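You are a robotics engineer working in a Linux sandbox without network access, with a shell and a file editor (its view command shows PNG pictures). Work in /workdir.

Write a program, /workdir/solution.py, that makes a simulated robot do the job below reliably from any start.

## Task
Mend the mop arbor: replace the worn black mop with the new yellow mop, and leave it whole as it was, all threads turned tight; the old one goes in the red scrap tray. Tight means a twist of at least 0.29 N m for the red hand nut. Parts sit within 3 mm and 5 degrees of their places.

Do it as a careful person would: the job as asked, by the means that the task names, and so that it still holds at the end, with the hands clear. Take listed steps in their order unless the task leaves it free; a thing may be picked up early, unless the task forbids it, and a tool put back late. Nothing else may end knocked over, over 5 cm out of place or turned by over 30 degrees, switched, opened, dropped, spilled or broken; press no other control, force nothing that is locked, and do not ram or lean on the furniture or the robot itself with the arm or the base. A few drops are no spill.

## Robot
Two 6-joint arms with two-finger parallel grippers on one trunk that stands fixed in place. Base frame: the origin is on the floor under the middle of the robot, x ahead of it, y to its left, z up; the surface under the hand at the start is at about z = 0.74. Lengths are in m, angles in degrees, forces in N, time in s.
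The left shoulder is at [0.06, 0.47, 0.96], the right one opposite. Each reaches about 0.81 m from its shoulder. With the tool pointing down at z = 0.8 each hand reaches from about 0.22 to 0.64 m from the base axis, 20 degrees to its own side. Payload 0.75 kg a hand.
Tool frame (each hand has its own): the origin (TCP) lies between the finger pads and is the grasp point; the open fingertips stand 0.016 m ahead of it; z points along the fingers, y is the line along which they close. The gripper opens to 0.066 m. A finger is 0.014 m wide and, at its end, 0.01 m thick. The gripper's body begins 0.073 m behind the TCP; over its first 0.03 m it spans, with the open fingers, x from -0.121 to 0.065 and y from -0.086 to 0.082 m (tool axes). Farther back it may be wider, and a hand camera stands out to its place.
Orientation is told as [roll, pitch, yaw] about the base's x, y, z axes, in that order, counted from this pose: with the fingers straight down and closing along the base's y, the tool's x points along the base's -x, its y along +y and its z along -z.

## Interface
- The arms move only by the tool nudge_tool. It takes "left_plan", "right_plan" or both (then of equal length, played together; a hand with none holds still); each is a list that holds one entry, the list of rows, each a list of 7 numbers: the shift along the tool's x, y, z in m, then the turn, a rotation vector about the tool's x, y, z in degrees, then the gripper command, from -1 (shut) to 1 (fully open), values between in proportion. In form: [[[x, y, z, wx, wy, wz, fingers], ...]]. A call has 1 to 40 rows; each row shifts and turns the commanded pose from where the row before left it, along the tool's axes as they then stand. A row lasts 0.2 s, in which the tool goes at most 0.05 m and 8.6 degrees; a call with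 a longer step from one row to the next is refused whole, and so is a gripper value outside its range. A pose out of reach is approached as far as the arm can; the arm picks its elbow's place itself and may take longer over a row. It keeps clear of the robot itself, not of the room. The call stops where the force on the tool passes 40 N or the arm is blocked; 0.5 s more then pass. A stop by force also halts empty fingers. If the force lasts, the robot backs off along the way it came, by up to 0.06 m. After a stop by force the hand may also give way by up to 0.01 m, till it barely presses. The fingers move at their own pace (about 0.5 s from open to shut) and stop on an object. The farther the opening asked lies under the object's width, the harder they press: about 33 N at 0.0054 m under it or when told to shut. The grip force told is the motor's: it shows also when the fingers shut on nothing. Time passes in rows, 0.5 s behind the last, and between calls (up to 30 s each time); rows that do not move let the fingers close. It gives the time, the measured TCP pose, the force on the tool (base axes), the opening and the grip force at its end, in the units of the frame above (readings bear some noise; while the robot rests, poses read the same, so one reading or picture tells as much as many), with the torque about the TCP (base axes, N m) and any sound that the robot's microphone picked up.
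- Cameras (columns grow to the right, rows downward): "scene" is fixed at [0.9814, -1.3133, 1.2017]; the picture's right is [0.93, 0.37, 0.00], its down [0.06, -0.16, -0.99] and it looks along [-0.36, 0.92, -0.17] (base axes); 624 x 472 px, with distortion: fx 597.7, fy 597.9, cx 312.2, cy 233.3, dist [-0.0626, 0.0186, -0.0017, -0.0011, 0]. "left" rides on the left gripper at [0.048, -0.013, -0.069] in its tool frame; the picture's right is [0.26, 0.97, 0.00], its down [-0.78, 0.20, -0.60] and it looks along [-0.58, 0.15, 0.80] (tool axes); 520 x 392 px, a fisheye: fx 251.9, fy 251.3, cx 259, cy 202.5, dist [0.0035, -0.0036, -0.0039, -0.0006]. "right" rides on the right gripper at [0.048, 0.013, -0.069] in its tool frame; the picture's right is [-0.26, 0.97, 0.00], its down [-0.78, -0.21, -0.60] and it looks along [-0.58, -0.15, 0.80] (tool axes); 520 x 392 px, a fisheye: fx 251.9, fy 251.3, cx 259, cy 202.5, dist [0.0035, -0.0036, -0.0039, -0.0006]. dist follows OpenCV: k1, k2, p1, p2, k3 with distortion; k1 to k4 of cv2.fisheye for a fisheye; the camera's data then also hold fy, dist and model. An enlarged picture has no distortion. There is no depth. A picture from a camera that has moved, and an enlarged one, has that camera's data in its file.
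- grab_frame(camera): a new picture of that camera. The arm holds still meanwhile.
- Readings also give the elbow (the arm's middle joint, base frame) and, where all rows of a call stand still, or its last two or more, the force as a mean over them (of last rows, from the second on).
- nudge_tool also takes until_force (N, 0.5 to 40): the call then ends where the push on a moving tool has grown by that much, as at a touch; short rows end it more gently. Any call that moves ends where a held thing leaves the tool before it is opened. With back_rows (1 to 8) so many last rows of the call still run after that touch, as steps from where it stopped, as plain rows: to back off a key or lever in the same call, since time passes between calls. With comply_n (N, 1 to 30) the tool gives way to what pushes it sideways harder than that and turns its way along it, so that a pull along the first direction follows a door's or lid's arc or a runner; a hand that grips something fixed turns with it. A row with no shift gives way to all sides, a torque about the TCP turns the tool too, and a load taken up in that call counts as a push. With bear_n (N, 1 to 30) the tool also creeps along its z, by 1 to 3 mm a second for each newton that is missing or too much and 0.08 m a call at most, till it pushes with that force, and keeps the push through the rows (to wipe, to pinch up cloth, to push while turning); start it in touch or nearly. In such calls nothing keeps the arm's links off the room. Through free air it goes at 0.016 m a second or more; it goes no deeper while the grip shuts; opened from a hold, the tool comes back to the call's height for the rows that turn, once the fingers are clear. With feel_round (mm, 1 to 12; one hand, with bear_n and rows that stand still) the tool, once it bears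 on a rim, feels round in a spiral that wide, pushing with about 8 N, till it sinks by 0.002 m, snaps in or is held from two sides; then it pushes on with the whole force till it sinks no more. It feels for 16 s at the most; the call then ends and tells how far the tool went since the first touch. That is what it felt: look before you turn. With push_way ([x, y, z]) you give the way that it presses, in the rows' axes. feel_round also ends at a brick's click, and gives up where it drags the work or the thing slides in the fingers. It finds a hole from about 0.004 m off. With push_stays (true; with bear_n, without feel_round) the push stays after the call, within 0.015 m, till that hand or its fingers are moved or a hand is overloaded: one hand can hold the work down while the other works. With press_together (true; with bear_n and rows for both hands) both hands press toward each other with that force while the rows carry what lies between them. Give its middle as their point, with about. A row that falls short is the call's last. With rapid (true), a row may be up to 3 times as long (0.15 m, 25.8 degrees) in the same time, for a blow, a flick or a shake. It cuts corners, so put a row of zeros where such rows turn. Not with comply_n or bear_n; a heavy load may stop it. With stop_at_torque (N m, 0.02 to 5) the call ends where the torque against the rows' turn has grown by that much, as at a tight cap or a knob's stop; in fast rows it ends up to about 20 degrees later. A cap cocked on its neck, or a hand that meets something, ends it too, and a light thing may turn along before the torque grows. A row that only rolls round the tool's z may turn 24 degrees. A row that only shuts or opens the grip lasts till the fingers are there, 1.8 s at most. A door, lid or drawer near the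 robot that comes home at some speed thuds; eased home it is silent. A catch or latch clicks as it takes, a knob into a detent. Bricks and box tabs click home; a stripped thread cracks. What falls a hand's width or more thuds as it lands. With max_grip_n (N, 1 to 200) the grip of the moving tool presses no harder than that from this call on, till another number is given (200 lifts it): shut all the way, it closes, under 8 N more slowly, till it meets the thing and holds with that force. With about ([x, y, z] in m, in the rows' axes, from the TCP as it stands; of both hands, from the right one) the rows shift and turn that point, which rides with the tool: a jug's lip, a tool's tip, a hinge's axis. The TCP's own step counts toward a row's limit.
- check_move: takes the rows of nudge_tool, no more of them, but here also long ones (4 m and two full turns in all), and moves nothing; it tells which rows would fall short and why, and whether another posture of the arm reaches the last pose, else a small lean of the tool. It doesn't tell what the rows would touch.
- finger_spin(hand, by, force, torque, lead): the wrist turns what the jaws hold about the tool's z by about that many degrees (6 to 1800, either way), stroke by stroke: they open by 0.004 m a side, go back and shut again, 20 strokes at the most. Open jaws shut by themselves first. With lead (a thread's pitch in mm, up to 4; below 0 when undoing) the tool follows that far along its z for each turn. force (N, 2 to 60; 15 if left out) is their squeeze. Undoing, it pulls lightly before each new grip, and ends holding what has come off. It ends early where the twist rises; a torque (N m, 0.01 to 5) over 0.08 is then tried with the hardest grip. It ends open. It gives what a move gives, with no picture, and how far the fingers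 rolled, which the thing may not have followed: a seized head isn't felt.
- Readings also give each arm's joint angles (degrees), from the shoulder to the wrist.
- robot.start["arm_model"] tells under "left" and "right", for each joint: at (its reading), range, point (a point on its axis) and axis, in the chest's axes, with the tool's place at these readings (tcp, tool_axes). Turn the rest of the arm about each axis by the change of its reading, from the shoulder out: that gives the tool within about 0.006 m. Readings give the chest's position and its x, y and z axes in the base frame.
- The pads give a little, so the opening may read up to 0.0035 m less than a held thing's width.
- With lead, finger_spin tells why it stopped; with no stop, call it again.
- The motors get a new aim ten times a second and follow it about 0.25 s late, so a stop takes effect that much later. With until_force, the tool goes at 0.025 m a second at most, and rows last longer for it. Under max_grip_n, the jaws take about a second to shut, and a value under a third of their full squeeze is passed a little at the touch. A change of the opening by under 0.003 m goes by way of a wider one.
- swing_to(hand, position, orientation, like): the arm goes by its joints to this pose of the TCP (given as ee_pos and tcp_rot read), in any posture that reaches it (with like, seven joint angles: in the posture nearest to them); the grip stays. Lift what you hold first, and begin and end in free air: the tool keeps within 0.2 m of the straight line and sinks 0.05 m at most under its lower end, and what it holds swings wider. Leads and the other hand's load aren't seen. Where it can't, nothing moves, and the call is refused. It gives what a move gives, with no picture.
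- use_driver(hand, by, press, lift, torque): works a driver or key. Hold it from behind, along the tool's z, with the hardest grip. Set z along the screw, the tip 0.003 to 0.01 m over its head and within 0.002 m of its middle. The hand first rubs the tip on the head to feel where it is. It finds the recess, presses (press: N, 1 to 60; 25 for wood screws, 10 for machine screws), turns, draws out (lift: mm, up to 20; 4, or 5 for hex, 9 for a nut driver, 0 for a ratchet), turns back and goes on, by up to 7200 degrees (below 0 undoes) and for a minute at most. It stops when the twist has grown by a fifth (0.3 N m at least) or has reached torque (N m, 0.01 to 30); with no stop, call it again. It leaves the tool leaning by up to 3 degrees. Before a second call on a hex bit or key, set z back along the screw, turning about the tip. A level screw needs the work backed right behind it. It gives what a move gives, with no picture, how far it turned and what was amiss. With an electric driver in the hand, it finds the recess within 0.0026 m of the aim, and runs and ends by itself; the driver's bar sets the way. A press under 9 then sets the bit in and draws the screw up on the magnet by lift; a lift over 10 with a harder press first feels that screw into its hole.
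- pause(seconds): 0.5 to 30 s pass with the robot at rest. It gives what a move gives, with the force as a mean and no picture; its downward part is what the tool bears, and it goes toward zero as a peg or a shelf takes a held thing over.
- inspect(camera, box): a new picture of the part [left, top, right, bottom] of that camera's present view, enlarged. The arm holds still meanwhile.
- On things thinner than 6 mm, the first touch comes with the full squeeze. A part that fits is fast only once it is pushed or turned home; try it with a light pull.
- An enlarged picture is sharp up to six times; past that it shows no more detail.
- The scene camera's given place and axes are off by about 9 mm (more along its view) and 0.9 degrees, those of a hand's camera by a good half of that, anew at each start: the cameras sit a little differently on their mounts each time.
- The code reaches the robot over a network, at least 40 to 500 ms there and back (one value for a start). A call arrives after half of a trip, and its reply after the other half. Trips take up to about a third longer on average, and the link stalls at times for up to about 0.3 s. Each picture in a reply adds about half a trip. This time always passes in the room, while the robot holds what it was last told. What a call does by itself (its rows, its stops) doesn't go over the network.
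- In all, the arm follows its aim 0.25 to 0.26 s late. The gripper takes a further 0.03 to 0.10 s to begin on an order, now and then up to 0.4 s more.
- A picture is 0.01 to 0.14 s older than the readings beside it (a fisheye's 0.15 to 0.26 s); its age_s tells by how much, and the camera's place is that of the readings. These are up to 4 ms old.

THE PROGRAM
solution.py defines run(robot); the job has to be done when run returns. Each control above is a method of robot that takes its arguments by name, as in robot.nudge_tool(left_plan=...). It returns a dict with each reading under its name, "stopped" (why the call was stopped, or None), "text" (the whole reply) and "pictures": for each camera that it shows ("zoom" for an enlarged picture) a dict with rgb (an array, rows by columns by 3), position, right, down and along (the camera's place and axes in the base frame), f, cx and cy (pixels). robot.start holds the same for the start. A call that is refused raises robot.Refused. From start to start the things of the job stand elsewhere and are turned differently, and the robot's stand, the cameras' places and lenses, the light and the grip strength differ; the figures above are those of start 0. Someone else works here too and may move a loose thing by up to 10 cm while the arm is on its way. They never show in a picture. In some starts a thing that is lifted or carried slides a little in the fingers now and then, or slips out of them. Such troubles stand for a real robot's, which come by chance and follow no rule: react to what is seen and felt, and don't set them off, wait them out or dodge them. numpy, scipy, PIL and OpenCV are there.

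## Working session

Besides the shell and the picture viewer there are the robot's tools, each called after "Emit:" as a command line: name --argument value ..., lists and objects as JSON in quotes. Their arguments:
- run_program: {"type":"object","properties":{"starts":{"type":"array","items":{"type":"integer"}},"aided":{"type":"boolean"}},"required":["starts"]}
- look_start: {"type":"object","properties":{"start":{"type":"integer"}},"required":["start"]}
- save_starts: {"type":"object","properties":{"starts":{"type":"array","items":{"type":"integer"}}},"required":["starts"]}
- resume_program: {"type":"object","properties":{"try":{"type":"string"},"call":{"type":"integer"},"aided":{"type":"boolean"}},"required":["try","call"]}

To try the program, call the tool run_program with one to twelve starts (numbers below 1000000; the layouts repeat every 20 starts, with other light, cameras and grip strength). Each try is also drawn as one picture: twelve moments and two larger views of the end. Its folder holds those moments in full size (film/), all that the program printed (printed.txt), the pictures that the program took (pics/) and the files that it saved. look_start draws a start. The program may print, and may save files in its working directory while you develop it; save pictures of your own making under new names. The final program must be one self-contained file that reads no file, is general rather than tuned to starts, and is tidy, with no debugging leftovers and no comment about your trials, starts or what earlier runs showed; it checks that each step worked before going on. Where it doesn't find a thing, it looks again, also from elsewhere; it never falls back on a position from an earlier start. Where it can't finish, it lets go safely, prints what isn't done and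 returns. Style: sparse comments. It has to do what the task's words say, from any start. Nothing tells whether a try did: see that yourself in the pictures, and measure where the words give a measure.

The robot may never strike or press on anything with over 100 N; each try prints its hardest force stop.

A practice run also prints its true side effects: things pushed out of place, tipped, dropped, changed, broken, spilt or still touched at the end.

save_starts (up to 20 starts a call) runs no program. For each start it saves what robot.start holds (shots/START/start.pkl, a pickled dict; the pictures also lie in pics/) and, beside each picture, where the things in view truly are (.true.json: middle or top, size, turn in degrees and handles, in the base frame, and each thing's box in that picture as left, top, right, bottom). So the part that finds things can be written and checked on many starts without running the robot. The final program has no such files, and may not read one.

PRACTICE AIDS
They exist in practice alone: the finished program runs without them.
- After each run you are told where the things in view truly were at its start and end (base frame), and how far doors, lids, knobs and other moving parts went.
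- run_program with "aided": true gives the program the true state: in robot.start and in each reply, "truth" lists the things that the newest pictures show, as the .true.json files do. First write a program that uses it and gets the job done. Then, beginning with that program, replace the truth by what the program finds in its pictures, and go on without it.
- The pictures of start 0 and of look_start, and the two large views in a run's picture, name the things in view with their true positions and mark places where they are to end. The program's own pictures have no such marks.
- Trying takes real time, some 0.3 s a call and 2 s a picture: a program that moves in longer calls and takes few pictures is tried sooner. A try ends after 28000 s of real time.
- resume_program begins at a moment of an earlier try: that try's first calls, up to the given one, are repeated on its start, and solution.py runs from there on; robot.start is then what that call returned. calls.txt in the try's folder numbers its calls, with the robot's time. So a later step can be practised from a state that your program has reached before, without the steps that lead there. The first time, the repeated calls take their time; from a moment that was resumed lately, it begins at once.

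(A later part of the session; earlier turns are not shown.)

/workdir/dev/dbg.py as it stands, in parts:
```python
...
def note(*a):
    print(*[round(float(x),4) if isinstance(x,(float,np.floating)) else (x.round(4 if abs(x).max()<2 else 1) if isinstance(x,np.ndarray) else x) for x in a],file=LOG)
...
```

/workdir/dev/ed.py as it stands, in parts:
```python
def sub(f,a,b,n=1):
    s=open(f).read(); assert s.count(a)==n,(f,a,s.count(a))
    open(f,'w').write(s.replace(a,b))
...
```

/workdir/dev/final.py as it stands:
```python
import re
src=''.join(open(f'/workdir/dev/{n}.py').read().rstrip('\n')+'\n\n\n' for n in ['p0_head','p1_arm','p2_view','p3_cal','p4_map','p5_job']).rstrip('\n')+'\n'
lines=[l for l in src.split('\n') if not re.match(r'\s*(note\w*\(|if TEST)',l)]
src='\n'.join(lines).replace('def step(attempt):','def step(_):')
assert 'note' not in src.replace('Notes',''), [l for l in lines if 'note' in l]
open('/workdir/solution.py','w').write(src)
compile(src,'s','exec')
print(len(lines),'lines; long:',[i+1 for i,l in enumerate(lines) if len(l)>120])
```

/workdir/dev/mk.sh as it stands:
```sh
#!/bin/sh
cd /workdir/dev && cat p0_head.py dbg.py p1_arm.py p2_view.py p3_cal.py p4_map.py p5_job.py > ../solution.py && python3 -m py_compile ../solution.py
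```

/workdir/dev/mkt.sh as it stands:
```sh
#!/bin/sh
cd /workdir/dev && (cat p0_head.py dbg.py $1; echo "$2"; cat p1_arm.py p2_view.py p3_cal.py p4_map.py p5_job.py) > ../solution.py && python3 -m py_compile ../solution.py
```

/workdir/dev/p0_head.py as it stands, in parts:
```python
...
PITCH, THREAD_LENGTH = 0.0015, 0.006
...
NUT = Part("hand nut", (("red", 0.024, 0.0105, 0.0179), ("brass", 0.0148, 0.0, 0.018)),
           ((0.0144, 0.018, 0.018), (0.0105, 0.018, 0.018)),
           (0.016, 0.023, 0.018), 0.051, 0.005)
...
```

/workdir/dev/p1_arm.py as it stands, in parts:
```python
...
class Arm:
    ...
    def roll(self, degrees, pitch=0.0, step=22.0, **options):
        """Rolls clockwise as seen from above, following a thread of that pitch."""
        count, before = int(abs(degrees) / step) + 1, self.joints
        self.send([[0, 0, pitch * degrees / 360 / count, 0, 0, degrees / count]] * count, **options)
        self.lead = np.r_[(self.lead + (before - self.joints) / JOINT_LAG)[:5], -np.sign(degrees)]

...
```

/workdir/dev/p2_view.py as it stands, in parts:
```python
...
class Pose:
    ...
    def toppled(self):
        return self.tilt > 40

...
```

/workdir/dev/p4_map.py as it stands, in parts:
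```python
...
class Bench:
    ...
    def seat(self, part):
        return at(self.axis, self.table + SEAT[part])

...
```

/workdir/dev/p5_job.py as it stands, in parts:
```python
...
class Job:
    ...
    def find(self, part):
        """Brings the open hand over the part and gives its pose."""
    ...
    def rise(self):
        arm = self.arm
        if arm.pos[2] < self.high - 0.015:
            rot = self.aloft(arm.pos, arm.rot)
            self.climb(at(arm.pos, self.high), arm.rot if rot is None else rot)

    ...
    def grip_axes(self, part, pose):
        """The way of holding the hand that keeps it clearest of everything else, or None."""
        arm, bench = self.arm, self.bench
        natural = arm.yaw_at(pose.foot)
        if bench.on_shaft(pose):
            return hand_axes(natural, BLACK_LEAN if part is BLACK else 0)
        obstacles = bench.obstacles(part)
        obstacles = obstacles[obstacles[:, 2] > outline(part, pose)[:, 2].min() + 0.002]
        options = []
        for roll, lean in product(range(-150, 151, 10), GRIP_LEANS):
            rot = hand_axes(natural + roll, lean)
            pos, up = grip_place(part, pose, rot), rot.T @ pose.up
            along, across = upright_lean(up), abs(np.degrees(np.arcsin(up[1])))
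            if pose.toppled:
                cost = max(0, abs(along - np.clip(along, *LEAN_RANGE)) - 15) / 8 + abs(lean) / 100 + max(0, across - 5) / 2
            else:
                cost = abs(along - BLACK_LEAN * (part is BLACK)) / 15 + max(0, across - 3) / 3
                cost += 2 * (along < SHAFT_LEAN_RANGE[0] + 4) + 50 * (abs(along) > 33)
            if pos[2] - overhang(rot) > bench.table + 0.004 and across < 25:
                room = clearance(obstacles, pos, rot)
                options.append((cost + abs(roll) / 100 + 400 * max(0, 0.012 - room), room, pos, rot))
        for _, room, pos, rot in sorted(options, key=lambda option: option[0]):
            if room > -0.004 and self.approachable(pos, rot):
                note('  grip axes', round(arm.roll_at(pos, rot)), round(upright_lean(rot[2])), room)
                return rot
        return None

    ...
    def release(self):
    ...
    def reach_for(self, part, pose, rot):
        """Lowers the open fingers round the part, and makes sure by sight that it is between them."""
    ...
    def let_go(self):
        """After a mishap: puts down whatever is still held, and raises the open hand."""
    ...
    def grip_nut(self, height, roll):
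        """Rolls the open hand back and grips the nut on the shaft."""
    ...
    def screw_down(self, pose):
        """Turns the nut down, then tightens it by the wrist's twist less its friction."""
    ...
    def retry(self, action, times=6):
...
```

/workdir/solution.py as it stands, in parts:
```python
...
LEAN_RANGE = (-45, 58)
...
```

```bash
cd /workdir/dev; sed -n 330,700p p5_job.py; cat test_drop.py dbg.py
```

```text
    def reach_for(self, part, pose, rot):
        """Lowers the open fingers round the part, and makes sure by sight that it is between them."""
        arm = self.arm
        self.travel(grip_place(part, pose, rot) + 0.05 * Z, rot)
        if pose.toppled:
            arm.glide(grip_place(part, pose, rot), rot)
            arm.settle(grip_place(part, pose, rot), rot, within=0.0015, tries=3)
            note_arm(arm, 'down blind ' + str(((grip_place(part, pose, rot) - arm.pos) * 1000).round(1)))
            return pose
        for _ in range(3):
            arm.glide(grip_place(part, pose, rot), rot)
            pose = self.see(self.look(), part, pose, 0.007, 0.004, 5)
            if not pose.good:
                raise Trouble(f"the {part.name} is not where it was")
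            miss = grip_place(part, pose, arm.rot) - arm.pos
            note_arm(arm, 'down ' + str((miss * 1000).round(1)))
            along, across = abs(miss @ np.c_[np.cross(rot[:, 1], Z), rot[:, 1]])
            if along < 0.0025 and across < 0.0035 and miss[2] > -0.0018:
                return pose
            arm.move(arm.pos + 0.012 * Z, rot, 0.006)
        raise Trouble(f"the fingers did not get round the {part.name}")

    def slide(self, height):
        """Slides the held part's foot along the shaft to that height; where it sticks, eases and twists it."""
        arm, bench = self.arm, self.bench
        way = np.sign(height - self.held_pose().foot[2])
        rot, stride, stuck = hand_axes(arm.yaw_at(bench.axis) + arm.wrist, self.held_lean()), 0.006, 0
        while (height - self.held_pose().foot[2]) * way > 0.0015:
            foot = self.held_pose().foot
            step = way * min(stride, abs(height - foot[2]) + 0.001)
            aim = at((foot[:2] + 2 * bench.axis) / 3, foot[2] + step)
            arm.move(self.tool_place(aim, rot), rot, 0.004, free_below=13)
            gone = (self.held_pose().foot[2] - foot[2]) * way
            note_arm(arm, 'slide %.1f of %.1f %s' % (gone * 1000, step * 1000, ((self.held_pose().foot[:2] - bench.axis) * 1000).round(1)))
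            self.check_grip()
            if way < 0 and self.held_pose().foot[2] < height + 0.003:
                return
            if gone > abs(step) / 3:
                stride = 0.012
                continue
            stuck, stride = stuck + 1, 0.008
            if stuck > 5:
                raise Trouble(f"the {self.part.name} sticks on the shaft")
            if stuck > 1:
                arm.press(arm.pos - way * 0.002 * Z, rot)
                self.check_held()
                rot = hand_axes(arm.yaw_at(bench.axis) + arm.wrist + 10 * (-1) ** stuck, self.held_lean())

    def take(self, part, pose):
        """Grips the part and lifts it clear."""
        arm, bench = self.arm, self.bench
        if part is NUT and bench.on_shaft(pose):
            self.unscrew(pose)
        else:
            rot = self.grip_axes(part, pose)
            if rot is None:
                raise Trouble(f"the hand cannot get at the {part.name}")
            pose = self.reach_for(part, pose, rot)
            self.close_on(part, pose)
        if bench.on_shaft(pose):
            self.slide(bench.top[2] + 0.004)
            arm.move(arm.pos + 0.022 * Z, None, 0.012)
            return
        under = BROWN.radius + part.radius + 0.012 - bench.off_axis(pose)
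        if under > 0 and pose.foot[2] < bench.seat(BROWN)[2]:
            arm.move(arm.pos + 0.006 * Z, rot, 0.004)
            arm.move(arm.pos + at(under * unit(pose.foot[:2] - bench.axis), 0), rot, 0.006)
        arm.move(arm.pos + 0.025 * Z, rot, 0.008)
        under = STAND_EDGE[0] + part.radius + 0.02 - self.held_pose().foot[0]
        if under > 0.002:
            arm.move(arm.pos + 0.012 * Z, rot, 0.008)
            arm.move(arm.pos + under * X, rot, 0.01)
        self.check_held()

    def resting_place(self, place, rot):
        """Where the TCP stands when the held part touches down at a place, or the hand is as low as it may go."""
        points = outline(self.part, Pose(rot @ self.held.foot, rot @ self.held.up))
        pos = place - at(points.mean(0), points[:, 2].min())
        return at(pos, max(pos[2], self.bench.table + overhang(rot) + 0.006))

    def set_down(self, place):
        """Lowers the held part, as upright as the hand can hold it, till it bears on the place, and lets go."""
        arm = self.arm
        obstacles, options = self.bench.obstacles(self.part), []
        askew = not -30 < self.held_lean() < 40
        leans = -np.sign(self.held_lean()) * np.arange(0, 31, 6) if askew else (0, 5, 10, 15)
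        for more, roll in product(leans, ROLLS):
            rot = self.level_axes(place, roll, more)
            pos = self.resting_place(place, rot)
            if self.approachable(pos, rot):
                cramped = max(0, 0.016 - clearance(obstacles, pos, rot))
                options.append((abs(roll) / 100 + abs(more) / (8 if askew else 1) + 400 * cramped, roll, more))
        if not options:
            raise Trouble(f"the place for the {self.part.name} is out of reach")
        _, roll, more = min(options)
        note('  set down', min(options), self.held_lean())
        rot = self.level_axes(place, roll, more)
        self.travel(self.resting_place(place, rot) + 0.05 * Z, rot)
        with suppress(Trouble):
            self.check_held()
        self.check_grip()
        rot = self.level_axes(place, roll, more)
        pos = self.resting_place(place, rot)
        arm.glide(pos + 0.005 * Z, rot)
        arm.press(pos - 0.001 * Z, rot)
        note_arm(arm, 'placed ' + str(((arm.pos - pos) * 1000).round(1)))
        self.release()

    def shaft_axes(self):
        if not SHAFT_LEAN_RANGE[0] < self.held_lean() < SHAFT_LEAN_RANGE[1]:
            raise Trouble(f"the {self.part.name} needs a straighter grip")
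        return self.level_axes(self.bench.axis)

    def put_on_shaft(self):
        """Threads the held part onto the shaft and lowers it as far as the hand can follow."""
        arm, bench, part = self.arm, self.bench, self.part
        rot = self.shaft_axes()
        self.travel(self.tool_place(bench.top + 0.028 * Z, rot), rot)
        self.check_held()
        for shift in (0 * X, 0 * X, X, -X, Y, -Y):
            rot, aim = self.shaft_axes(), bench.top + 0.0015 * shift
            arm.glide(self.tool_place(aim + 0.007 * Z, rot), rot)
            arm.settle(self.tool_place(aim + 0.005 * Z, rot), rot, self.held.foot, 0.001, 0.003, 4)
            note_arm(arm, 'over shaft ' + str(((self.held_pose().foot - bench.top) * 1000).round(1)))
            arm.press(self.tool_place(aim - 0.007 * Z, rot), rot)
            pose = self.check_held()
            note_arm(arm, 'entered ' + str(((pose.foot - bench.top) * 1000).round(1)) + ' %.1f' % pose.tilt)
            if pose.foot[2] < bench.top[2] - 0.003 and bench.off_axis(pose) < 0.003 and pose.tilt < 7:
                break
            arm.move(arm.pos + 0.024 * Z, rot, 0.006)
            self.check_held()
        else:
            raise Trouble(f"the {part.name} does not go onto the shaft")
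        self.slide(self.lowest())
        self.release()
        bench.places[part] = Pose(bench.seat(part) + THREAD_LENGTH * (part is NUT) * Z, Z)

    def lowest(self):
        """How far down the shaft the held part can be taken before it seats or the palm meets the shaft."""
        lean = np.radians(abs(self.held_lean()))
        depth = (self.held.foot[2] + PALM - 0.006) / np.cos(lean) - 0.01 * np.tan(lean)
        return max(self.bench.seat(self.part)[2] + THREAD_LENGTH * (self.part is NUT), self.bench.top[2] - depth)

    def let_go(self):
        """After a mishap: puts down whatever is still held, and raises the open hand."""
        for _ in range(3):
            with suppress(Trouble):
                if self.gripping() and self.bench.on_shaft(self.held_pose()):
                    self.slide(self.lowest())
                elif self.gripping():
                    self.set_down(self.tray_middle() if self.part is BLACK else self.spot_for(self.part))
                break
        for _ in range(3):
            with suppress(Trouble):
                self.release()
                self.rise()
                return

    # The nut's thread

    def grip_nut(self, height, roll):
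        """Rolls the open hand back and grips the nut on the shaft."""
        arm = self.arm
        self.release()
        pose, rot = Pose(at(self.bench.axis, height), Z), hand_axes(arm.yaw_at(self.bench.axis) + roll)
        arm.roll(arm.wrist - roll)
        arm.settle(grip_place(NUT, pose, rot), rot, within=0.0013, tries=4)
        self.close_on(NUT, pose)

    def unscrew(self, pose):
        arm, seat = self.arm, self.bench.seat(NUT)[2]
        height = max(self.reach_for(NUT, pose, self.grip_axes(NUT, pose)).foot[2], seat)
        for stroke in range(10):
            self.grip_nut(height, -150)
            if height < seat + THREAD_LENGTH - 0.001 or stroke > 0:
                arm.roll(arm.wrist - 150, PITCH)
                height = min(height + PITCH * 300 / 360, seat + THREAD_LENGTH)
            if height > seat + THREAD_LENGTH - 0.0015:
                self.hold(NUT, Pose(at(self.bench.axis, height), Z))
                before = arm.pos
                arm.press(before + 0.007 * Z)
                note_arm(arm, 'pulled %.1f' % ((arm.pos[2] - before[2]) * 1000))
                if arm.pos[2] - before[2] > 0.0025:
                    return
        raise Trouble("the nut does not come off")

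    def screw_down(self, pose):
        """Turns the nut down, then tightens it by the wrist's twist less its friction."""
        arm, seat = self.arm, self.bench.seat(NUT)[2]
        height = max(self.reach_for(NUT, pose, self.grip_axes(NUT, pose)).foot[2], seat)
        frictions = []
        for stroke in range(10):
            self.grip_nut(height, 150)
            if stroke == 0:
                arm.press(arm.pos - 0.0015 * Z)
            try:
                arm.roll(300, PITCH, 12 if height > seat + 0.003 else 6, stop_at_torque=0.25)
            except Stopped as stop:
                if "torque" in str(stop):
                    break
                raise
            note_arm(arm, 'turned %.2f' % arm.twist)
            frictions.append(arm.twist)
            height = max(height - PITCH * 300 / 360, seat)
        else:
            raise Trouble("the nut does not take the thread")
        note_arm(arm, 'stop %.2f' % arm.twist)
        pose = self.check_held()
        if pose.foot[2] > seat + 0.003:
            arm.roll(arm.wrist - 150, PITCH)
            raise Trouble("the nut binds before it is down")
        friction = np.clip(np.median(frictions), 0.05, 0.25) if frictions else 0.17
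        for _ in range(30):
            if arm.twist - friction > TIGHTENING:
                note_arm(arm, 'tight %.2f %.2f' % (arm.twist, friction))
                return
            if arm.wrist < -160:
                self.grip_nut(seat, 0)
            arm.roll(2)
            note_arm(arm, 'more %.2f' % arm.twist)
        raise Trouble("the nut does not get tight")

    # The job

    def retry(self, action, times=6):
        for attempt in range(times):
            try:
                if action(attempt) is not False:
                    return
            except Trouble as trouble:
                note('TROUBLE', trouble, self.arm.reply['time'], self.arm.pos)
                self.let_go()
                if attempt == times - 1:
                    raise
        raise Trouble("a part does not stay where it is put")

    def spot_for(self, part):
        """A place for the part that leaves room for those still to come off."""
        bench = self.bench
        stacked = {other for other, pose in bench.places.items() if bench.on_shaft(pose)}
        waiting = [other for other in PARKED if other is not part and {other, BLACK} <= stacked]
        for parts in ([part] + waiting, [part]):
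            spots = bench.spots(parts, self.arm)
            if part in spots:
                return at(spots[part], bench.table)
        if part is BLUE and WHITE not in stacked:
            return bench.places[WHITE].foot + WHITE.height * Z
        if part not in stacked and bench.off_axis(bench.places[part]) > BROWN.radius + part.radius:
            return at(bench.places[part].foot, bench.table)
        raise Trouble(f"there is no room for the {part.name}")

    def choose_spot(self, part):
        place = self.spot_for(part)
        for _ in range(3):
            self.bench.update_free(self.look_from(place, 0.99, 0, -15), place[:2])
            before, place = place, self.spot_for(part)
            if norm(place - before) < 0.04:
                break
        note('spot', part.name, place)
        return place

    def bring(self, part, choose, deliver, arrived, aim=None):
        """Chooses a place, fetches the part and delivers it, again and again till it is seen to have arrived."""
        def step(attempt):
            nonlocal aim
            note('==', part.name, attempt, self.arm.reply['time'])
            if aim is not None and arrived(self.find(part), aim):
                return True
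            aim = choose()
            self.take(part, self.find(part))
            deliver(aim)
            return False

        self.retry(step, 12)

    def park(self, part):
        def arrived(pose, place):
            return norm(pose.foot - place) < 0.03 and abs(pose.foot[2] - place[2]) < 0.005 and pose.tilt < 8

        self.bring(part, lambda: self.choose_spot(part), self.set_down, arrived)

    def tray_middle(self):
        if self.held is None:
            self.find_tray()
        return at(self.bench.tray[0], self.bench.table + TRAY_FLOOR)

    def scrap(self, aim=None):
        def arrived(pose, floor):
            if pose.foot[2] > floor[2] + 0.008 or pose.tilt > 8:
                return False
            self.find_tray()
            return self.bench.beyond_tray(pose.foot[:2]) < 0.01 - BLACK.radius

        self.bring(BLACK, self.tray_middle, self.set_down, arrived, aim)

    def fit(self, part, aim=None):
        def arrived(pose, seat):
            over = pose.foot[2] - seat[2] - THREAD_LENGTH * (part is NUT)
            return self.bench.off_axis(pose) < 0.004 and over < 0.0035 and pose.tilt < 7

        self.bring(part, lambda: self.bench.seat(part), lambda _: self.put_on_shaft(), arrived, aim)
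        if part is not NUT:
            self.bench.places[part] = Pose(self.bench.seat(part), Z)

    def fasten(self, attempt):
        seat = self.bench.seat(NUT)
        if attempt > 0:
            self.fit(NUT, seat)
        self.screw_down(self.bench.places[NUT])
        self.release()
        self.bench.places[NUT] = Pose(seat, Z)
        if norm(self.find(NUT).foot - seat) > 0.003:
            raise Trouble("the nut is not down on the collar")

    def steps(self):
        yield "look the bench over", lambda: self.retry(self.survey, 3)
        for part in PARKED:
            yield f"take off the {part.name}", lambda part=part: self.park(part)
        yield "put the black mop in the scrap tray", self.scrap
        for part in (YELLOW,) + PARKED[::-1]:
            yield f"put on the {part.name}", lambda part=part: self.fit(part)
        yield "tighten the nut", lambda: self.retry(self.fasten, 4)
        yield "see that the black mop is still in the tray", lambda: self.scrap(self.bench.places[BLACK].foot)


def run(robot):
    other = Arm(robot, "right")
    with suppress(Trouble):
        other.move(at(other.shoulder[:2] + [0.27, 0.17], 1.08), hand_axes(30), 0.035)
    job = Job(robot)
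    note_job(job)
    if TEST: return note_test(job)
    steps = list(job.steps())
    for index, (_, step) in enumerate(steps):
        try:
            step()
        except Trouble as trouble:
            job.let_go()
            print(f"Stopped: {trouble}. Not done: {'; '.join(name for name, _ in steps[index:])}.")
            return
    job.let_go()
    print("The yellow mop is on, the nut is tight and the black mop is in the scrap tray.")
TEST=1
def note_test(job):
    import zlib
    arm=job.arm; rng=np.random.default_rng(zlib.crc32(str(job.robot.start['left_ee_pos']).encode()))
    job.retry(job.survey,3); b=job.bench
    for part,n in PLAN:
        if not n: job.park(part); continue
        for k in range(n):
            try:
                job.take(part,job.find(part))
                goal=job.spot_for(part); s=rng.uniform(*SPAN); d=goal[:2]-b.axis; xy=b.axis+d*s+rng.normal(size=2)*0.01*min(1,4*s)
                lean=rng.choice([-1,1])*rng.uniform(*TILT); rot=hand_axes(arm.yaw_at(xy)+rng.uniform(-30,30),lean)
                if not arm.reaches(at(xy,job.high),rot): rot=hand_axes(arm.yaw_at(xy),abs(lean))
                job.travel(at(xy,job.high),rot); arm.fingers=1.0; arm.rest(8); job.let_go()
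                note('DROP',part.name,k,xy,round(lean))
                job.park(part); note('RECOVERED',arm.reply['time'])
            except Trouble as t:
                note('FAILED',t); job.let_go(); print('failed',t); return
    print('ok')
import pickle
np.set_printoptions(precision=4, suppress=True, linewidth=200)
LOG=open('out.txt','w',buffering=1)
VLOG=open('views.pkl','wb')
LAST={}
def note(*a):
    print(*[round(float(x),4) if isinstance(x,(float,np.floating)) else (x.round(4 if abs(x).max()<2 else 1) if isinstance(x,np.ndarray) else x) for x in a],file=LOG)
def note_arm(a,t):
    note(t,'t',a.reply['time'],'pos',a.pos,'z',np.degrees(a.rot[:2,2]).round(1),'F',a.force.round(1),'gap',a.gap,'q6',round(a.wrist),[l for l in a.reply['text'].split('\n') if not l.startswith(('left_','right_','chest','time','left joints','stopped','stops so'))] or '')
def note_view(v,reply,tag=''):
    d={k:x for k,x in vars(v).items() if k not in('smooth','clear','edges')}
    LAST['truth']=d['truth']=[t for t in reply.get('truth',[]) if 'centre' in t]; d['tag']=tag; d['time']=reply.get('time'); LAST['n']=LAST.get('n',-1)+1
    LAST.setdefault('T',{}); [LAST['T'].setdefault(t['name'],np.array(t['centre'])) for t in d['truth']]
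    pickle.dump(d,VLOG); VLOG.flush()
def note_keep(**d):
    pickle.dump(dict(keep=d,n=LAST.get('n')),VLOG); VLOG.flush()
def note_frame(b):
    T=LAST['T']
    if 'red hand nut' in T and 'new yellow mop' in T:
        a,y=T['red hand nut'][:2],T['new yellow mop'][:2]; d0=y-a; d1=b.places[YELLOW].foot[:2]-b.axis
        R=turn(Z*(np.arctan2(d1[1],d1[0])-np.arctan2(d0[1],d0[0])))
        LAST['M']=lambda p: R@(np.array(p)-at(a,0.74))+at(b.axis,b.table)
def note_pose(part,p,g,tag=''):
    t=[t for t in LAST.get('truth',[]) if all(w in t['name'] for w in part.name.split())]; e=''
    if t and 'M' in LAST: e='err %s true tilt %s'%(((p.foot+part.height/2*p.up-LAST['M'](t[0]['centre']))*1000).round(1),t[0]['tilt'])
    note('  see'+tag[:1],LAST['n'],part.name,p.foot,'tilt %.1f share %.2f tint %.2f'%(p.tilt,p.share,p.tint),'moved',((p.foot-g.foot)*1000).round(1),e)
    note_keep(what='see',tag=tag,part=part.name,guess=(g.foot,g.up),pose=(p.foot,p.up,p.share,p.tint))
def note_job(j): LAST['job']=j
def note_break(a,k):
    if k==0 and BREAK:
        for i in range(14): a.roll(-2); note('break',round(a.wrist,1),round(a.twist,2))
BREAK=False
SLOG=open('sends.pkl','wb')
def note_send(a,rows,options,reply):
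    if a.side=='left':
        pickle.dump(dict(rows=np.array(rows),options=options,q=a.joints.copy(),pos=a.read_pos,rot=a.read_rot,F=a.force,M=reply['left_moment'],stopped=reply['stopped'],t=reply['time'],gap=a.gap,fingers=a.fingers,text=reply['text']),SLOG); SLOG.flush()
        if reply['stopped']: note_arm(a,'STOP '+reply['stopped'][:90])


TEST=None
```

```bash
cd /workdir/dev; cat ed.py; cat summ.py; cat tsum.py; ls ../runs; ls ../runs/* | tail -30; grep -n "toppled" p*.py
```

```text
def sub(f,a,b,n=1):
    s=open(f).read(); assert s.count(a)==n,(f,a,s.count(a))
    open(f,'w').write(s.replace(a,b))
def between(f,a,b,new):
    s=open(f).read(); i=s.index(a); j=s.index(b,i); open(f,'w').write(s[:i]+new+s[j:])
import sys,glob,re,os
for d in sorted(glob.glob(f'/workdir/runs/{sys.argv[1]}_*'),key=lambda s:int(s.split('start')[1])):
    if not os.path.exists(d+'/out.txt'): continue
    L=open(d+'/out.txt').read().split('\n'); print(os.path.basename(d),open(d+'/printed.txt').read().strip()[:70] if os.path.exists(d+'/printed.txt') else '')
    part=''
    for i,l in enumerate(L):
        if l.startswith('=='): part=l[3:]
        if l.startswith('TROUBLE'):
            l=re.sub(r'stopped in row \d+ \(left hand\): ','',l); l=re.sub(r'(; the commanded.*one|\(the readings.*?\))','',l); print('   ',i+1,part.rsplit(' ',1)[0],'|',l[8:])
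        if l.startswith('tight'): print('   ',l[:16])
import sys,glob,re,os
for d in sorted(glob.glob(f'/workdir/runs/{sys.argv[1]}_*'),key=lambda s:int(s.split('start')[1])):
    print('#',os.path.basename(d),end=''); tt=None
    for i,l in enumerate(open(d+'/out.txt')):
        l=l.rstrip()
        if l.startswith('DROP'): print('\n',i+1,l[5:],end=': '); tt=None
        m=re.search(r'true tilt (\d+)',l)
        if m and m.group(1)!=tt and l.startswith('  see') and ' tint 0.0' not in l: tt=m.group(1); print('t'+tt,end=' ')
        if l.startswith('TROUBLE'): print('[%d %s]'%(i+1,re.sub(r' [0-9.]+ \[.*','',l[8:]).replace('the ','').replace('hand nut','').replace('stopped in ','')[:40]),end=' ')
        if l.startswith('placed'): print('P',end=' ')
        if l.startswith(('RECOVERED','FAILED')): print(l[:6],end=' ')
    print()
002_start8
003_start8
004_start0
004_start3
004_start8
005_start0
005_start3
005_start8
006_start0
007_start0
008_start8
009_start8
010_start8
011_start8
012_start8
013_start8
014_start0
014_start1
014_start2
014_start3
014_start4
014_start5
014_start6
014_start7
015_start5
016_start2
016_start5
017_start2
017_start5
018_start3
018_start7
019_start3
019_start7
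020_start0
020_start1
020_start2
020_start3
020_start4
020_start5
021_start10
021_start11
021_start12
021_start13
021_start14
021_start6
021_start8
021_start9
022_start0
022_start2
022_start3
023_start0
023_start2
023_start3
023_start4
024_start12
024_start15
024_start16
024_start17
024_start6
024_start9
025_start17
025_start18
025_start19
025_start7
026_start20
026_start21
026_start22
026_start23
026_start24
026_start25
027_start25
028_start0
028_start1
028_start2
028_start3
028_start4
028_start5
calls.txt
film.png
out.txt
printed.txt
sends.pkl
solution.py

../runs/028_start3:
calls.txt
film.png
out.txt
printed.txt
sends.pkl
solution.py

../runs/028_start4:
calls.txt
film.png
out.txt
printed.txt
sends.pkl
solution.py

../runs/028_start5:
calls.txt
film.png
out.txt
printed.txt
sends.pkl
solution.py
p2_view.py:233:    def toppled(self):
p4_map.py:132:        """Puts a toppled part, seen from the eye, straight and onto whatever it lies on."""
p5_job.py:6:    elif pose.toppled:
p5_job.py:130:                if pose.good and pose.toppled:
p5_job.py:166:            if pose is not None and pose.toppled:
p5_job.py:168:            elif pose is not None or not guess.toppled:
p5_job.py:171:                if not pose.toppled:
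p5_job.py:248:            if pose.toppled:
p5_job.py:311:                pose.foot[2] = min(pose.foot[2], level + self.part.height * pose.toppled)
p5_job.py:334:        if pose.toppled:
```

```bash
cd /workdir/dev; PYTHONPATH=. python3 - <<'E'
from ed import *
sub('p2_view.py','return self.tilt > 40','return self.tilt > 55')
sub('p5_job.py','''    def retry(self, action, times=6):
        for attempt''','''    def retry(self, action, times=6):
        stops = 0
        for attempt''')
sub('p5_job.py','''                if attempt == times - 1:
''','''                stops += isinstance(trouble, Stopped)
                if attempt == times - 1 or stops == 4:
''')
E
cat > test_tight.py <<'E'
TEST=1
def note_test(job):
    arm=job.arm
    job.retry(job.survey,3); b=job.bench; seat=b.seat(NUT)[2]
    def undo(tag):
        job.grip_nut(seat,-60); out=[]
        for i in range(16):
            arm.roll(-2); out.append((round(arm.wrist,1),round(float(arm.twist),2)))
        for i in range(4):
            arm.roll(-10); out.append((round(arm.wrist,1),round(float(arm.twist),2)))
        note(tag,out); print(tag,[float(t) for _,t in out])
    pose=job.find(NUT); job.reach_for(NUT,pose,job.grip_axes(NUT,pose))
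    undo('as found')
    arm.roll(-120,PITCH); job.release(); job.rise()
    job.screw_down(job.find(NUT)); job.release()
    undo('as tightened')
    job.let_go()
E
sh mkt.sh test_tight.py ""
```

```text
(no output)
```

Emit:
run_program --starts '[1,4]' --aided true

```text
start 1: the program ran to its end; ended at 199 s after 183 calls; force stops 0; side effects: none; picture: runs/029_start1/film.png
truly, at the start (base frame, m): brown arbor mop middle [0.347, 0.126, 0.781], turned -45.0 degrees; new yellow mop middle [0.288, 0.3, 0.751], turned 120.0 degrees; blue arbor mop middle [0.347, 0.126, 0.825], turned -45.0 degrees; white arbor mop middle [0.347, 0.126, 0.847], turned -45.0 degrees; steel clamp flange middle [0.347, 0.126, 0.864], turned -45.0 degrees; brass collar middle [0.347, 0.126, 0.876], turned -45.0 degrees; red hand nut middle [0.347, 0.126, 0.891], turned -45.0 degrees; worn black mop middle [0.347, 0.126, 0.803], turned -45.0 degrees; red scrap tray top [0.587, 0.084, 0.744], turned -45.0 degrees; red scrap tray middle [0.587, 0.084, 0.755], turned -45.0 degrees
truly, at the end (base frame, m): brown arbor mop middle [0.347, 0.126, 0.781], turned -45.0 degrees; new yellow mop middle [0.288, 0.3, 0.751], turned 120.0 degrees; blue arbor mop middle [0.347, 0.126, 0.825], turned -45.0 degrees; white arbor mop middle [0.347, 0.126, 0.847], turned -45.0 degrees; steel clamp flange middle [0.347, 0.126, 0.864], turned -45.0 degrees; brass collar middle [0.347, 0.126, 0.876], turned -45.0 degrees; red hand nut middle [0.347, 0.126, 0.891], turned 49.0 degrees; worn black mop middle [0.347, 0.126, 0.803], turned -45.0 degrees; red scrap tray top [0.587, 0.084, 0.744], turned -45.0 degrees; red scrap tray middle [0.587, 0.084, 0.755], turned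 -45.0 degrees
as found [-0.61, -0.58, -0.58, -0.53, -0.53, -0.18, -0.19, -0.17, -0.11, -0.14, -0.15, -0.15, -0.09, -0.17, -0.09, -0.13, -0.16, -0.18, -0.1, -0.15]
as tightened [-0.59, -0.56, -0.53, -0.53, -0.5, -0.18, -0.16, -0.17, -0.18, -0.2, -0.19, -0.13, -0.18, -0.19, -0.12, -0.2, -0.18, -0.15, -0.11, -0.15]

start 4: the program ran to its end; ended at 238 s after 179 calls; force stops 0; side effects: none; picture: runs/029_start4/film.png
truly, at the start (base frame, m): brown arbor mop middle [0.347, 0.176, 0.781], turned -45.0 degrees; new yellow mop middle [0.286, 0.357, 0.751], turned -11.0 degrees; blue arbor mop middle [0.347, 0.176, 0.825], turned -45.0 degrees; white arbor mop middle [0.347, 0.176, 0.847], turned -45.0 degrees; steel clamp flange middle [0.347, 0.176, 0.864], turned -45.0 degrees; brass collar middle [0.347, 0.176, 0.876], turned -45.0 degrees; red hand nut middle [0.347, 0.176, 0.891], turned -45.0 degrees; worn black mop middle [0.347, 0.176, 0.803], turned -45.0 degrees; red scrap tray top [0.587, 0.134, 0.744], turned -45.0 degrees; leaflet middle [0.637, 0.509, 0.873], turned -43.0 degrees
truly, at the end (base frame, m): brown arbor mop middle [0.347, 0.176, 0.781], turned -45.0 degrees; new yellow mop middle [0.286, 0.357, 0.751], turned -11.0 degrees; blue arbor mop middle [0.347, 0.176, 0.825], turned -45.0 degrees; white arbor mop middle [0.347, 0.176, 0.847], turned -45.0 degrees; steel clamp flange middle [0.347, 0.176, 0.864], turned -45.0 degrees; brass collar middle [0.347, 0.176, 0.876], turned -45.0 degrees; red hand nut middle [0.347, 0.176, 0.891], turned 24.0 degrees; worn black mop middle [0.347, 0.176, 0.803], turned -45.0 degrees; red scrap tray top [0.587, 0.134, 0.744], turned -45.0 degrees; red scrap tray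 middle [0.587, 0.134, 0.755], turned -45.0 degrees
as found [-0.63, -0.6, -0.59, -0.62, -0.58, -0.2, -0.12, -0.18, -0.23, -0.17, -0.18, -0.18, -0.16, -0.15, -0.16, -0.21, -0.12, -0.1, -0.16, -0.15]
as tightened [-0.6, -0.61, -0.59, -0.57, -0.47, -0.12, -0.17, -0.17, -0.17, -0.12, -0.13, -0.15, -0.11, -0.11, -0.1, -0.21, -0.13, -0.1, -0.18, -0.21]
```

```bash
cd /workdir/dev; PYTHONPATH=. python3 - <<'E'
from ed import *
sub('p5_job.py','''                cost = max(0, abs(along - np.clip(along, *LEAN_RANGE)) - 15) / 8 + abs(lean) / 100 + max(0, across - 5) / 2
''','''                cost = max(0, abs(along - np.clip(along, *LEAN_RANGE)) - 15) / 8
                cost += abs(lean) / 100 + max(0, across - 5) / 2
''')
E
python3 final.py; cp ../solution.py final_v3.py; df -h /workdir | tail -1
```

```text
1594 lines; long: []
/dev/vda        252G  2.0G   80G   3% /
```

Emit:
run_program --starts '[26,27,28,29,30,31,32,33,34,35]'

```text
start 26: the program ran to its end; ended at 846 s after 630 calls; force stops 0; side effects: none; picture: runs/030_start26/film.png
truly, at the start (base frame, m): brown arbor mop middle [0.347, 0.126, 0.781], turned -45.0 degrees; new yellow mop middle [0.289, 0.321, 0.751], turned 102.0 degrees; blue arbor mop middle [0.347, 0.126, 0.825], turned -45.0 degrees; white arbor mop middle [0.347, 0.126, 0.847], turned -45.0 degrees; steel clamp flange middle [0.347, 0.126, 0.864], turned -45.0 degrees; brass collar middle [0.347, 0.126, 0.876], turned -45.0 degrees; red hand nut middle [0.347, 0.126, 0.891], turned -45.0 degrees; worn black mop middle [0.347, 0.126, 0.803], turned -45.0 degrees; red scrap tray top [0.587, 0.084, 0.744], turned -45.0 degrees; red scrap tray middle [0.587, 0.084, 0.755], turned -45.0 degrees
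truly, at the end (base frame, m): brown arbor mop middle [0.347, 0.126, 0.781], turned -45.0 degrees; new yellow mop middle [0.347, 0.126, 0.803], turned 52.0 degrees; blue arbor mop middle [0.346, 0.126, 0.825], turned -55.0 degrees; white arbor mop middle [0.346, 0.126, 0.847], turned -65.0 degrees; steel clamp flange middle [0.347, 0.127, 0.864], turned -25.0 degrees; brass collar middle [0.346, 0.126, 0.876], turned -65.0 degrees; red hand nut middle [0.347, 0.126, 0.891], turned -167.0 degrees; worn black mop middle [0.587, 0.085, 0.755], turned -31.0 degrees; red scrap tray top [0.587, 0.084, 0.744], turned -45.0 degrees; red scrap tray middle [0.587, 0.084, 0.755], turned -45.0 degrees; leaflet middle [0.667, 0.447, 0.873], turned -45.0 degrees
The yellow mop is on, the nut is tight and the black mop is in the scrap tray.

start 27: the program ran to its end; ended at 773 s after 565 calls; force stops 0; side effects: none; picture: runs/030_start27/film.png
truly, at the start (base frame, m): brown arbor mop middle [0.347, 0.126, 0.781], turned -45.0 degrees; new yellow mop middle [0.297, 0.28, 0.751], turned -112.0 degrees; blue arbor mop middle [0.347, 0.126, 0.825], turned -45.0 degrees; white arbor mop middle [0.347, 0.126, 0.847], turned -45.0 degrees; steel clamp flange middle [0.347, 0.126, 0.864], turned -45.0 degrees; brass collar middle [0.347, 0.126, 0.876], turned -45.0 degrees; red hand nut middle [0.347, 0.126, 0.891], turned -45.0 degrees; worn black mop middle [0.347, 0.126, 0.803], turned -45.0 degrees; red scrap tray top [0.587, 0.084, 0.744], turned -45.0 degrees; red scrap tray middle [0.587, 0.084, 0.755], turned -45.0 degrees
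truly, at the end (base frame, m): brown arbor mop middle [0.347, 0.126, 0.781], turned -45.0 degrees; new yellow mop middle [0.347, 0.126, 0.803], turned -144.0 degrees; blue arbor mop middle [0.347, 0.126, 0.825], turned -25.0 degrees; white arbor mop middle [0.347, 0.127, 0.847], turned -74.0 degrees; steel clamp flange middle [0.347, 0.126, 0.864], turned -46.0 degrees; brass collar middle [0.347, 0.126, 0.876], turned -65.0 degrees; red hand nut middle [0.347, 0.126, 0.891], turned -171.0 degrees; worn black mop middle [0.589, 0.08, 0.755], turned -30.0 degrees; red scrap tray top [0.587, 0.084, 0.744], turned -45.0 degrees; red scrap tray middle [0.587, 0.084, 0.755], turned -45.0 degrees; leaflet middle [0.667, 0.447, 0.873], turned -45.0 degrees
The yellow mop is on, the nut is tight and the black mop is in the scrap tray.

start 28: the program ran to its end; ended at 1034 s after 708 calls; force stops 0; side effects: none; picture: runs/030_start28/film.png
truly, at the start (base frame, m): brown arbor mop middle [0.347, 0.126, 0.781], turned -45.0 degrees; new yellow mop middle [0.304, 0.347, 0.751], turned 31.0 degrees; blue arbor mop middle [0.347, 0.126, 0.825], turned -45.0 degrees; white arbor mop middle [0.347, 0.126, 0.847], turned -45.0 degrees; steel clamp flange middle [0.347, 0.126, 0.864], turned -45.0 degrees; brass collar middle [0.347, 0.126, 0.876], turned -45.0 degrees; red hand nut middle [0.347, 0.126, 0.891], turned -45.0 degrees; worn black mop middle [0.347, 0.126, 0.803], turned -45.0 degrees; red scrap tray top [0.587, 0.084, 0.744], turned -45.0 degrees; red scrap tray middle [0.587, 0.084, 0.755], turned -45.0 degrees
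truly, at the end (base frame, m): brown arbor mop middle [0.347, 0.126, 0.781], turned -45.0 degrees; new yellow mop middle [0.347, 0.126, 0.803], turned 5.0 degrees; blue arbor mop middle [0.347, 0.127, 0.825], turned 45.0 degrees; white arbor mop middle [0.347, 0.125, 0.847], turned -44.0 degrees; steel clamp flange middle [0.411, 0.264, 0.746], turned 17.0 degrees; brass collar middle [0.435, 0.315, 0.746], turned -16.0 degrees; red hand nut middle [0.497, 0.251, 0.749], turned -111.0 degrees; worn black mop middle [0.588, 0.082, 0.755], turned -31.0 degrees; red scrap tray top [0.587, 0.084, 0.744], turned -45.0 degrees; red scrap tray middle [0.587, 0.084, 0.755], turned -45.0 degrees; leaflet middle [0.654, 0.458, 0.873], turned -43.0 degrees
Stopped: the clamp flange is not where it was. Not done: put on the clamp flange; put on the collar; put on the hand nut; tighten the nut; see that the black mop is still in the tray.

start 29: the program ran to its end; ended at 978 s after 659 calls; force stops 0; side effects: none; picture: runs/030_start29/film.png
truly, at the start (base frame, m): brown arbor mop middle [0.347, 0.126, 0.781], turned -45.0 degrees; new yellow mop middle [0.342, 0.394, 0.751], turned 66.0 degrees; blue arbor mop middle [0.347, 0.126, 0.825], turned -45.0 degrees; white arbor mop middle [0.347, 0.126, 0.847], turned -45.0 degrees; steel clamp flange middle [0.347, 0.126, 0.864], turned -45.0 degrees; brass collar middle [0.347, 0.126, 0.876], turned -45.0 degrees; red hand nut middle [0.347, 0.126, 0.891], turned -45.0 degrees; worn black mop middle [0.347, 0.126, 0.803], turned -45.0 degrees; red scrap tray top [0.587, 0.084, 0.744], turned -45.0 degrees
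truly, at the end (base frame, m): brown arbor mop middle [0.347, 0.126, 0.781], turned -45.0 degrees; new yellow mop middle [0.347, 0.127, 0.803], turned 31.0 degrees; blue arbor mop middle [0.347, 0.127, 0.825], turned -25.0 degrees; white arbor mop middle [0.347, 0.127, 0.847], turned -74.0 degrees; steel clamp flange middle [0.346, 0.126, 0.864], turned -44.0 degrees; brass collar middle [0.347, 0.126, 0.876], turned 136.0 degrees; red hand nut middle [0.347, 0.126, 0.891], turned -165.0 degrees; worn black mop middle [0.588, 0.084, 0.755], turned -31.0 degrees; red scrap tray top [0.587, 0.084, 0.744], turned -45.0 degrees; red scrap tray middle [0.587, 0.084, 0.755], turned -45.0 degrees; leaflet middle [0.667, 0.447, 0.873], turned -45.0 degrees
The yellow mop is on, the nut is tight and the black mop is in the scrap tray.

start 30: the program ran to its end; ended at 397 s after 357 calls; force stops 0; side effects: none; picture: runs/030_start30/film.png
truly, at the start (base frame, m): brown arbor mop middle [0.347, 0.126, 0.781], turned -45.0 degrees; new yellow mop middle [0.298, 0.433, 0.751], turned -92.0 degrees; blue arbor mop middle [0.347, 0.126, 0.825], turned -45.0 degrees; white arbor mop middle [0.347, 0.126, 0.847], turned -45.0 degrees; steel clamp flange middle [0.347, 0.126, 0.864], turned -45.0 degrees; brass collar middle [0.347, 0.126, 0.876], turned -45.0 degrees; red hand nut middle [0.347, 0.126, 0.891], turned -45.0 degrees; worn black mop middle [0.347, 0.126, 0.803], turned -45.0 degrees; red scrap tray top [0.587, 0.084, 0.744], turned -45.0 degrees; leaflet middle [0.642, 0.474, 0.873], turned -47.0 degrees
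truly, at the end (base frame, m): brown arbor mop middle [0.347, 0.126, 0.781], turned -45.0 degrees; new yellow mop middle [0.298, 0.433, 0.751], turned -92.0 degrees; blue arbor mop middle [0.347, 0.126, 0.825], turned -45.0 degrees; white arbor mop middle [0.347, 0.126, 0.847], turned -45.0 degrees; steel clamp flange middle [0.346, 0.126, 0.864], turned -43.0 degrees; brass collar middle [0.346, 0.126, 0.876], turned -42.0 degrees; red hand nut middle [0.49, 0.268, 0.749], turned -113.0 degrees; worn black mop middle [0.347, 0.126, 0.803], turned -45.0 degrees; red scrap tray top [0.587, 0.084, 0.744], turned -45.0 degrees; red scrap tray middle [0.587, 0.084, 0.755], turned -45.0 degrees
Stopped: the fingers did not close on the collar. Not done: take off the collar; take off the clamp flange; take off the white mop; take off the blue mop; put the black mop in the scrap tray; put on the yellow mop; put on the blue mop; put on the white mop; put on the clamp flange; put on the collar; put on the hand nut; tighten the nut; see that the black mop is still in the tray.

start 31: the program ran to its end; ended at 849 s after 578 calls; force stops 0; side effects: none; picture: runs/030_start31/film.png
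truly, at the start (base frame, m): brown arbor mop middle [0.347, 0.176, 0.781], turned -45.0 degrees; new yellow mop middle [0.281, 0.388, 0.751], turned 16.0 degrees; blue arbor mop middle [0.347, 0.176, 0.825], turned -45.0 degrees; white arbor mop middle [0.347, 0.176, 0.847], turned -45.0 degrees; steel clamp flange middle [0.347, 0.176, 0.864], turned -45.0 degrees; brass collar middle [0.347, 0.176, 0.876], turned -45.0 degrees; red hand nut middle [0.347, 0.176, 0.891], turned -45.0 degrees; worn black mop middle [0.347, 0.176, 0.803], turned -45.0 degrees; red scrap tray top [0.587, 0.134, 0.744], turned -45.0 degrees
truly, at the end (base frame, m): brown arbor mop middle [0.347, 0.176, 0.781], turned -45.0 degrees; new yellow mop middle [0.346, 0.176, 0.803], turned -23.0 degrees; blue arbor mop middle [0.346, 0.177, 0.825], turned -41.0 degrees; white arbor mop middle [0.346, 0.177, 0.847], turned -133.0 degrees; steel clamp flange middle [0.346, 0.176, 0.864], turned -55.0 degrees; brass collar middle [0.347, 0.176, 0.876], turned -46.0 degrees; red hand nut middle [0.347, 0.176, 0.891], turned -167.0 degrees; worn black mop middle [0.589, 0.134, 0.755], turned -32.0 degrees; red scrap tray top [0.587, 0.134, 0.744], turned -45.0 degrees; red scrap tray middle [0.587, 0.134, 0.755], turned -45.0 degrees; leaflet middle [0.654, 0.504, 0.873], turned -46.0 degrees
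The yellow mop is on, the nut is tight and the black mop is in the scrap tray.

start 32: the program ran to its end; ended at 865 s after 590 calls; force stops 0; side effects: none; picture: runs/030_start32/film.png
truly, at the start (base frame, m): brown arbor mop middle [0.347, 0.126, 0.781], turned -45.0 degrees; new yellow mop middle [0.31, 0.328, 0.751], turned 111.0 degrees; blue arbor mop middle [0.347, 0.126, 0.825], turned -45.0 degrees; white arbor mop middle [0.347, 0.126, 0.847], turned -45.0 degrees; steel clamp flange middle [0.347, 0.126, 0.864], turned -45.0 degrees; brass collar middle [0.347, 0.126, 0.876], turned -45.0 degrees; red hand nut middle [0.347, 0.126, 0.891], turned -45.0 degrees; worn black mop middle [0.347, 0.126, 0.803], turned -45.0 degrees; red scrap tray top [0.587, 0.084, 0.744], turned -45.0 degrees; leaflet middle [0.636, 0.448, 0.873], turned -42.0 degrees; red scrap tray middle [0.587, 0.084, 0.755], turned -45.0 degrees
truly, at the end (base frame, m): brown arbor mop middle [0.347, 0.126, 0.781], turned -45.0 degrees; new yellow mop middle [0.346, 0.127, 0.803], turned 92.0 degrees; blue arbor mop middle [0.347, 0.126, 0.825], turned 55.0 degrees; white arbor mop middle [0.347, 0.126, 0.847], turned -66.0 degrees; steel clamp flange middle [0.346, 0.127, 0.864], turned -44.0 degrees; brass collar middle [0.346, 0.127, 0.876], turned -64.0 degrees; red hand nut middle [0.347, 0.126, 0.891], turned -166.0 degrees; worn black mop middle [0.589, 0.085, 0.755], turned -31.0 degrees; red scrap tray top [0.587, 0.084, 0.744], turned -45.0 degrees; red scrap tray middle [0.587, 0.084, 0.755], turned -45.0 degrees; leaflet middle [0.636, 0.448, 0.873], turned -42.0 degrees
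The yellow mop is on, the nut is tight and the black mop is in the scrap tray.

start 33: the program ran to its end; ended at 756 s after 570 calls; force stops 0; side effects: none; picture: runs/030_start33/film.png
truly, at the start (base frame, m): brown arbor mop middle [0.347, 0.176, 0.781], turned -45.0 degrees; new yellow mop middle [0.286, 0.385, 0.751], turned 174.0 degrees; blue arbor mop middle [0.347, 0.176, 0.825], turned -45.0 degrees; white arbor mop middle [0.347, 0.176, 0.847], turned -45.0 degrees; steel clamp flange middle [0.347, 0.176, 0.864], turned -45.0 degrees; brass collar middle [0.347, 0.176, 0.876], turned -45.0 degrees; red hand nut middle [0.347, 0.176, 0.891], turned -45.0 degrees; worn black mop middle [0.347, 0.176, 0.803], turned -45.0 degrees; red scrap tray top [0.587, 0.134, 0.744], turned -45.0 degrees
truly, at the end (base frame, m): brown arbor mop middle [0.347, 0.176, 0.781], turned -45.0 degrees; new yellow mop middle [0.346, 0.176, 0.803], turned 139.0 degrees; blue arbor mop middle [0.346, 0.177, 0.825], turned -44.0 degrees; white arbor mop middle [0.346, 0.176, 0.847], turned -133.0 degrees; steel clamp flange middle [0.346, 0.176, 0.864], turned -123.0 degrees; brass collar middle [0.346, 0.176, 0.876], turned -43.0 degrees; red hand nut middle [0.347, 0.176, 0.891], turned -170.0 degrees; worn black mop middle [0.588, 0.134, 0.755], turned -32.0 degrees; red scrap tray top [0.587, 0.134, 0.744], turned -45.0 degrees; red scrap tray middle [0.587, 0.134, 0.755], turned -45.0 degrees; leaflet middle [0.644, 0.501, 0.873], turned -44.0 degrees
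The yellow mop is on, the nut is tight and the black mop is in the scrap tray.

start 34: the program ran to its end; ended at 813 s after 595 calls; force stops 0; side effects: none; picture: runs/030_start34/film.png
truly, at the start (base frame, m): brown arbor mop middle [0.347, 0.126, 0.781], turned -45.0 degrees; new yellow mop middle [0.276, 0.341, 0.751], turned -109.0 degrees; blue arbor mop middle [0.347, 0.126, 0.825], turned -45.0 degrees; white arbor mop middle [0.347, 0.126, 0.847], turned -45.0 degrees; steel clamp flange middle [0.347, 0.126, 0.864], turned -45.0 degrees; brass collar middle [0.347, 0.126, 0.876], turned -45.0 degrees; red hand nut middle [0.347, 0.126, 0.891], turned -45.0 degrees; worn black mop middle [0.347, 0.126, 0.803], turned -45.0 degrees; red scrap tray top [0.587, 0.084, 0.744], turned -45.0 degrees; red scrap tray middle [0.587, 0.084, 0.755], turned -45.0 degrees
truly, at the end (base frame, m): brown arbor mop middle [0.346, 0.125, 0.781], turned -45.0 degrees; new yellow mop middle [0.346, 0.126, 0.803], turned -140.0 degrees; blue arbor mop middle [0.347, 0.126, 0.825], turned -115.0 degrees; white arbor mop middle [0.347, 0.126, 0.847], turned -56.0 degrees; steel clamp flange middle [0.347, 0.127, 0.864], turned -46.0 degrees; brass collar middle [0.347, 0.125, 0.876], turned -56.0 degrees; red hand nut middle [0.347, 0.126, 0.891], turned 174.0 degrees; worn black mop middle [0.589, 0.084, 0.755], turned -31.0 degrees; red scrap tray top [0.587, 0.084, 0.744], turned -45.0 degrees; red scrap tray middle [0.587, 0.084, 0.755], turned -45.0 degrees; leaflet middle [0.63, 0.488, 0.873], turned -45.0 degrees
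The yellow mop is on, the nut is tight and the black mop is in the scrap tray.

start 35: the program ran to its end; ended at 921 s after 571 calls; force stops 0; side effects: none; picture: runs/030_start35/film.png
truly, at the start (base frame, m): brown arbor mop middle [0.347, 0.126, 0.781], turned -45.0 degrees; new yellow mop middle [0.328, 0.26, 0.751], turned 165.0 degrees; blue arbor mop middle [0.347, 0.126, 0.825], turned -45.0 degrees; white arbor mop middle [0.347, 0.126, 0.847], turned -45.0 degrees; steel clamp flange middle [0.347, 0.126, 0.864], turned -45.0 degrees; brass collar middle [0.347, 0.126, 0.876], turned -45.0 degrees; red hand nut middle [0.347, 0.126, 0.891], turned -45.0 degrees; worn black mop middle [0.347, 0.126, 0.803], turned -45.0 degrees; red scrap tray top [0.587, 0.084, 0.744], turned -45.0 degrees; leaflet middle [0.667, 0.447, 0.873], turned -45.0 degrees
truly, at the end (base frame, m): brown arbor mop middle [0.347, 0.126, 0.781], turned -45.0 degrees; new yellow mop middle [0.347, 0.126, 0.803], turned 145.0 degrees; blue arbor mop middle [0.346, 0.126, 0.825], turned 49.0 degrees; white arbor mop middle [0.346, 0.126, 0.847], turned -43.0 degrees; steel clamp flange middle [0.347, 0.126, 0.864], turned -43.0 degrees; brass collar middle [0.347, 0.127, 0.876], turned -66.0 degrees; red hand nut middle [0.347, 0.126, 0.891], turned -164.0 degrees; worn black mop middle [0.585, 0.086, 0.755], turned -31.0 degrees; red scrap tray top [0.587, 0.084, 0.744], turned -45.0 degrees; red scrap tray middle [0.587, 0.084, 0.755], turned -45.0 degrees; leaflet middle [0.667, 0.447, 0.873], turned -45.0 degrees
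The yellow mop is on, the nut is tight and the black mop is in the scrap tray.
```

```bash
cd /workdir/dev; sh mk.sh; ls ../runs/030_start28 ../runs/030_start28/pics | head -20; tail -5 ../runs/030_start30/calls.txt
```

```text
../runs/030_start28:
calls.txt
film
film.png
pics
printed.txt
solution.py

../runs/030_start28/pics:
000_left.json
000_left.png
000_right.json
000_right.png
000_scene.json
000_scene.png
004_left.json
004_left.png
008_left.json
008_left.png
012_left.json
353 392.6 s nudge_tool
354 393.9 s nudge_tool
355 395.1 s nudge_tool
356 396.5 s nudge_tool
357 397.4 s nudge_tool
```

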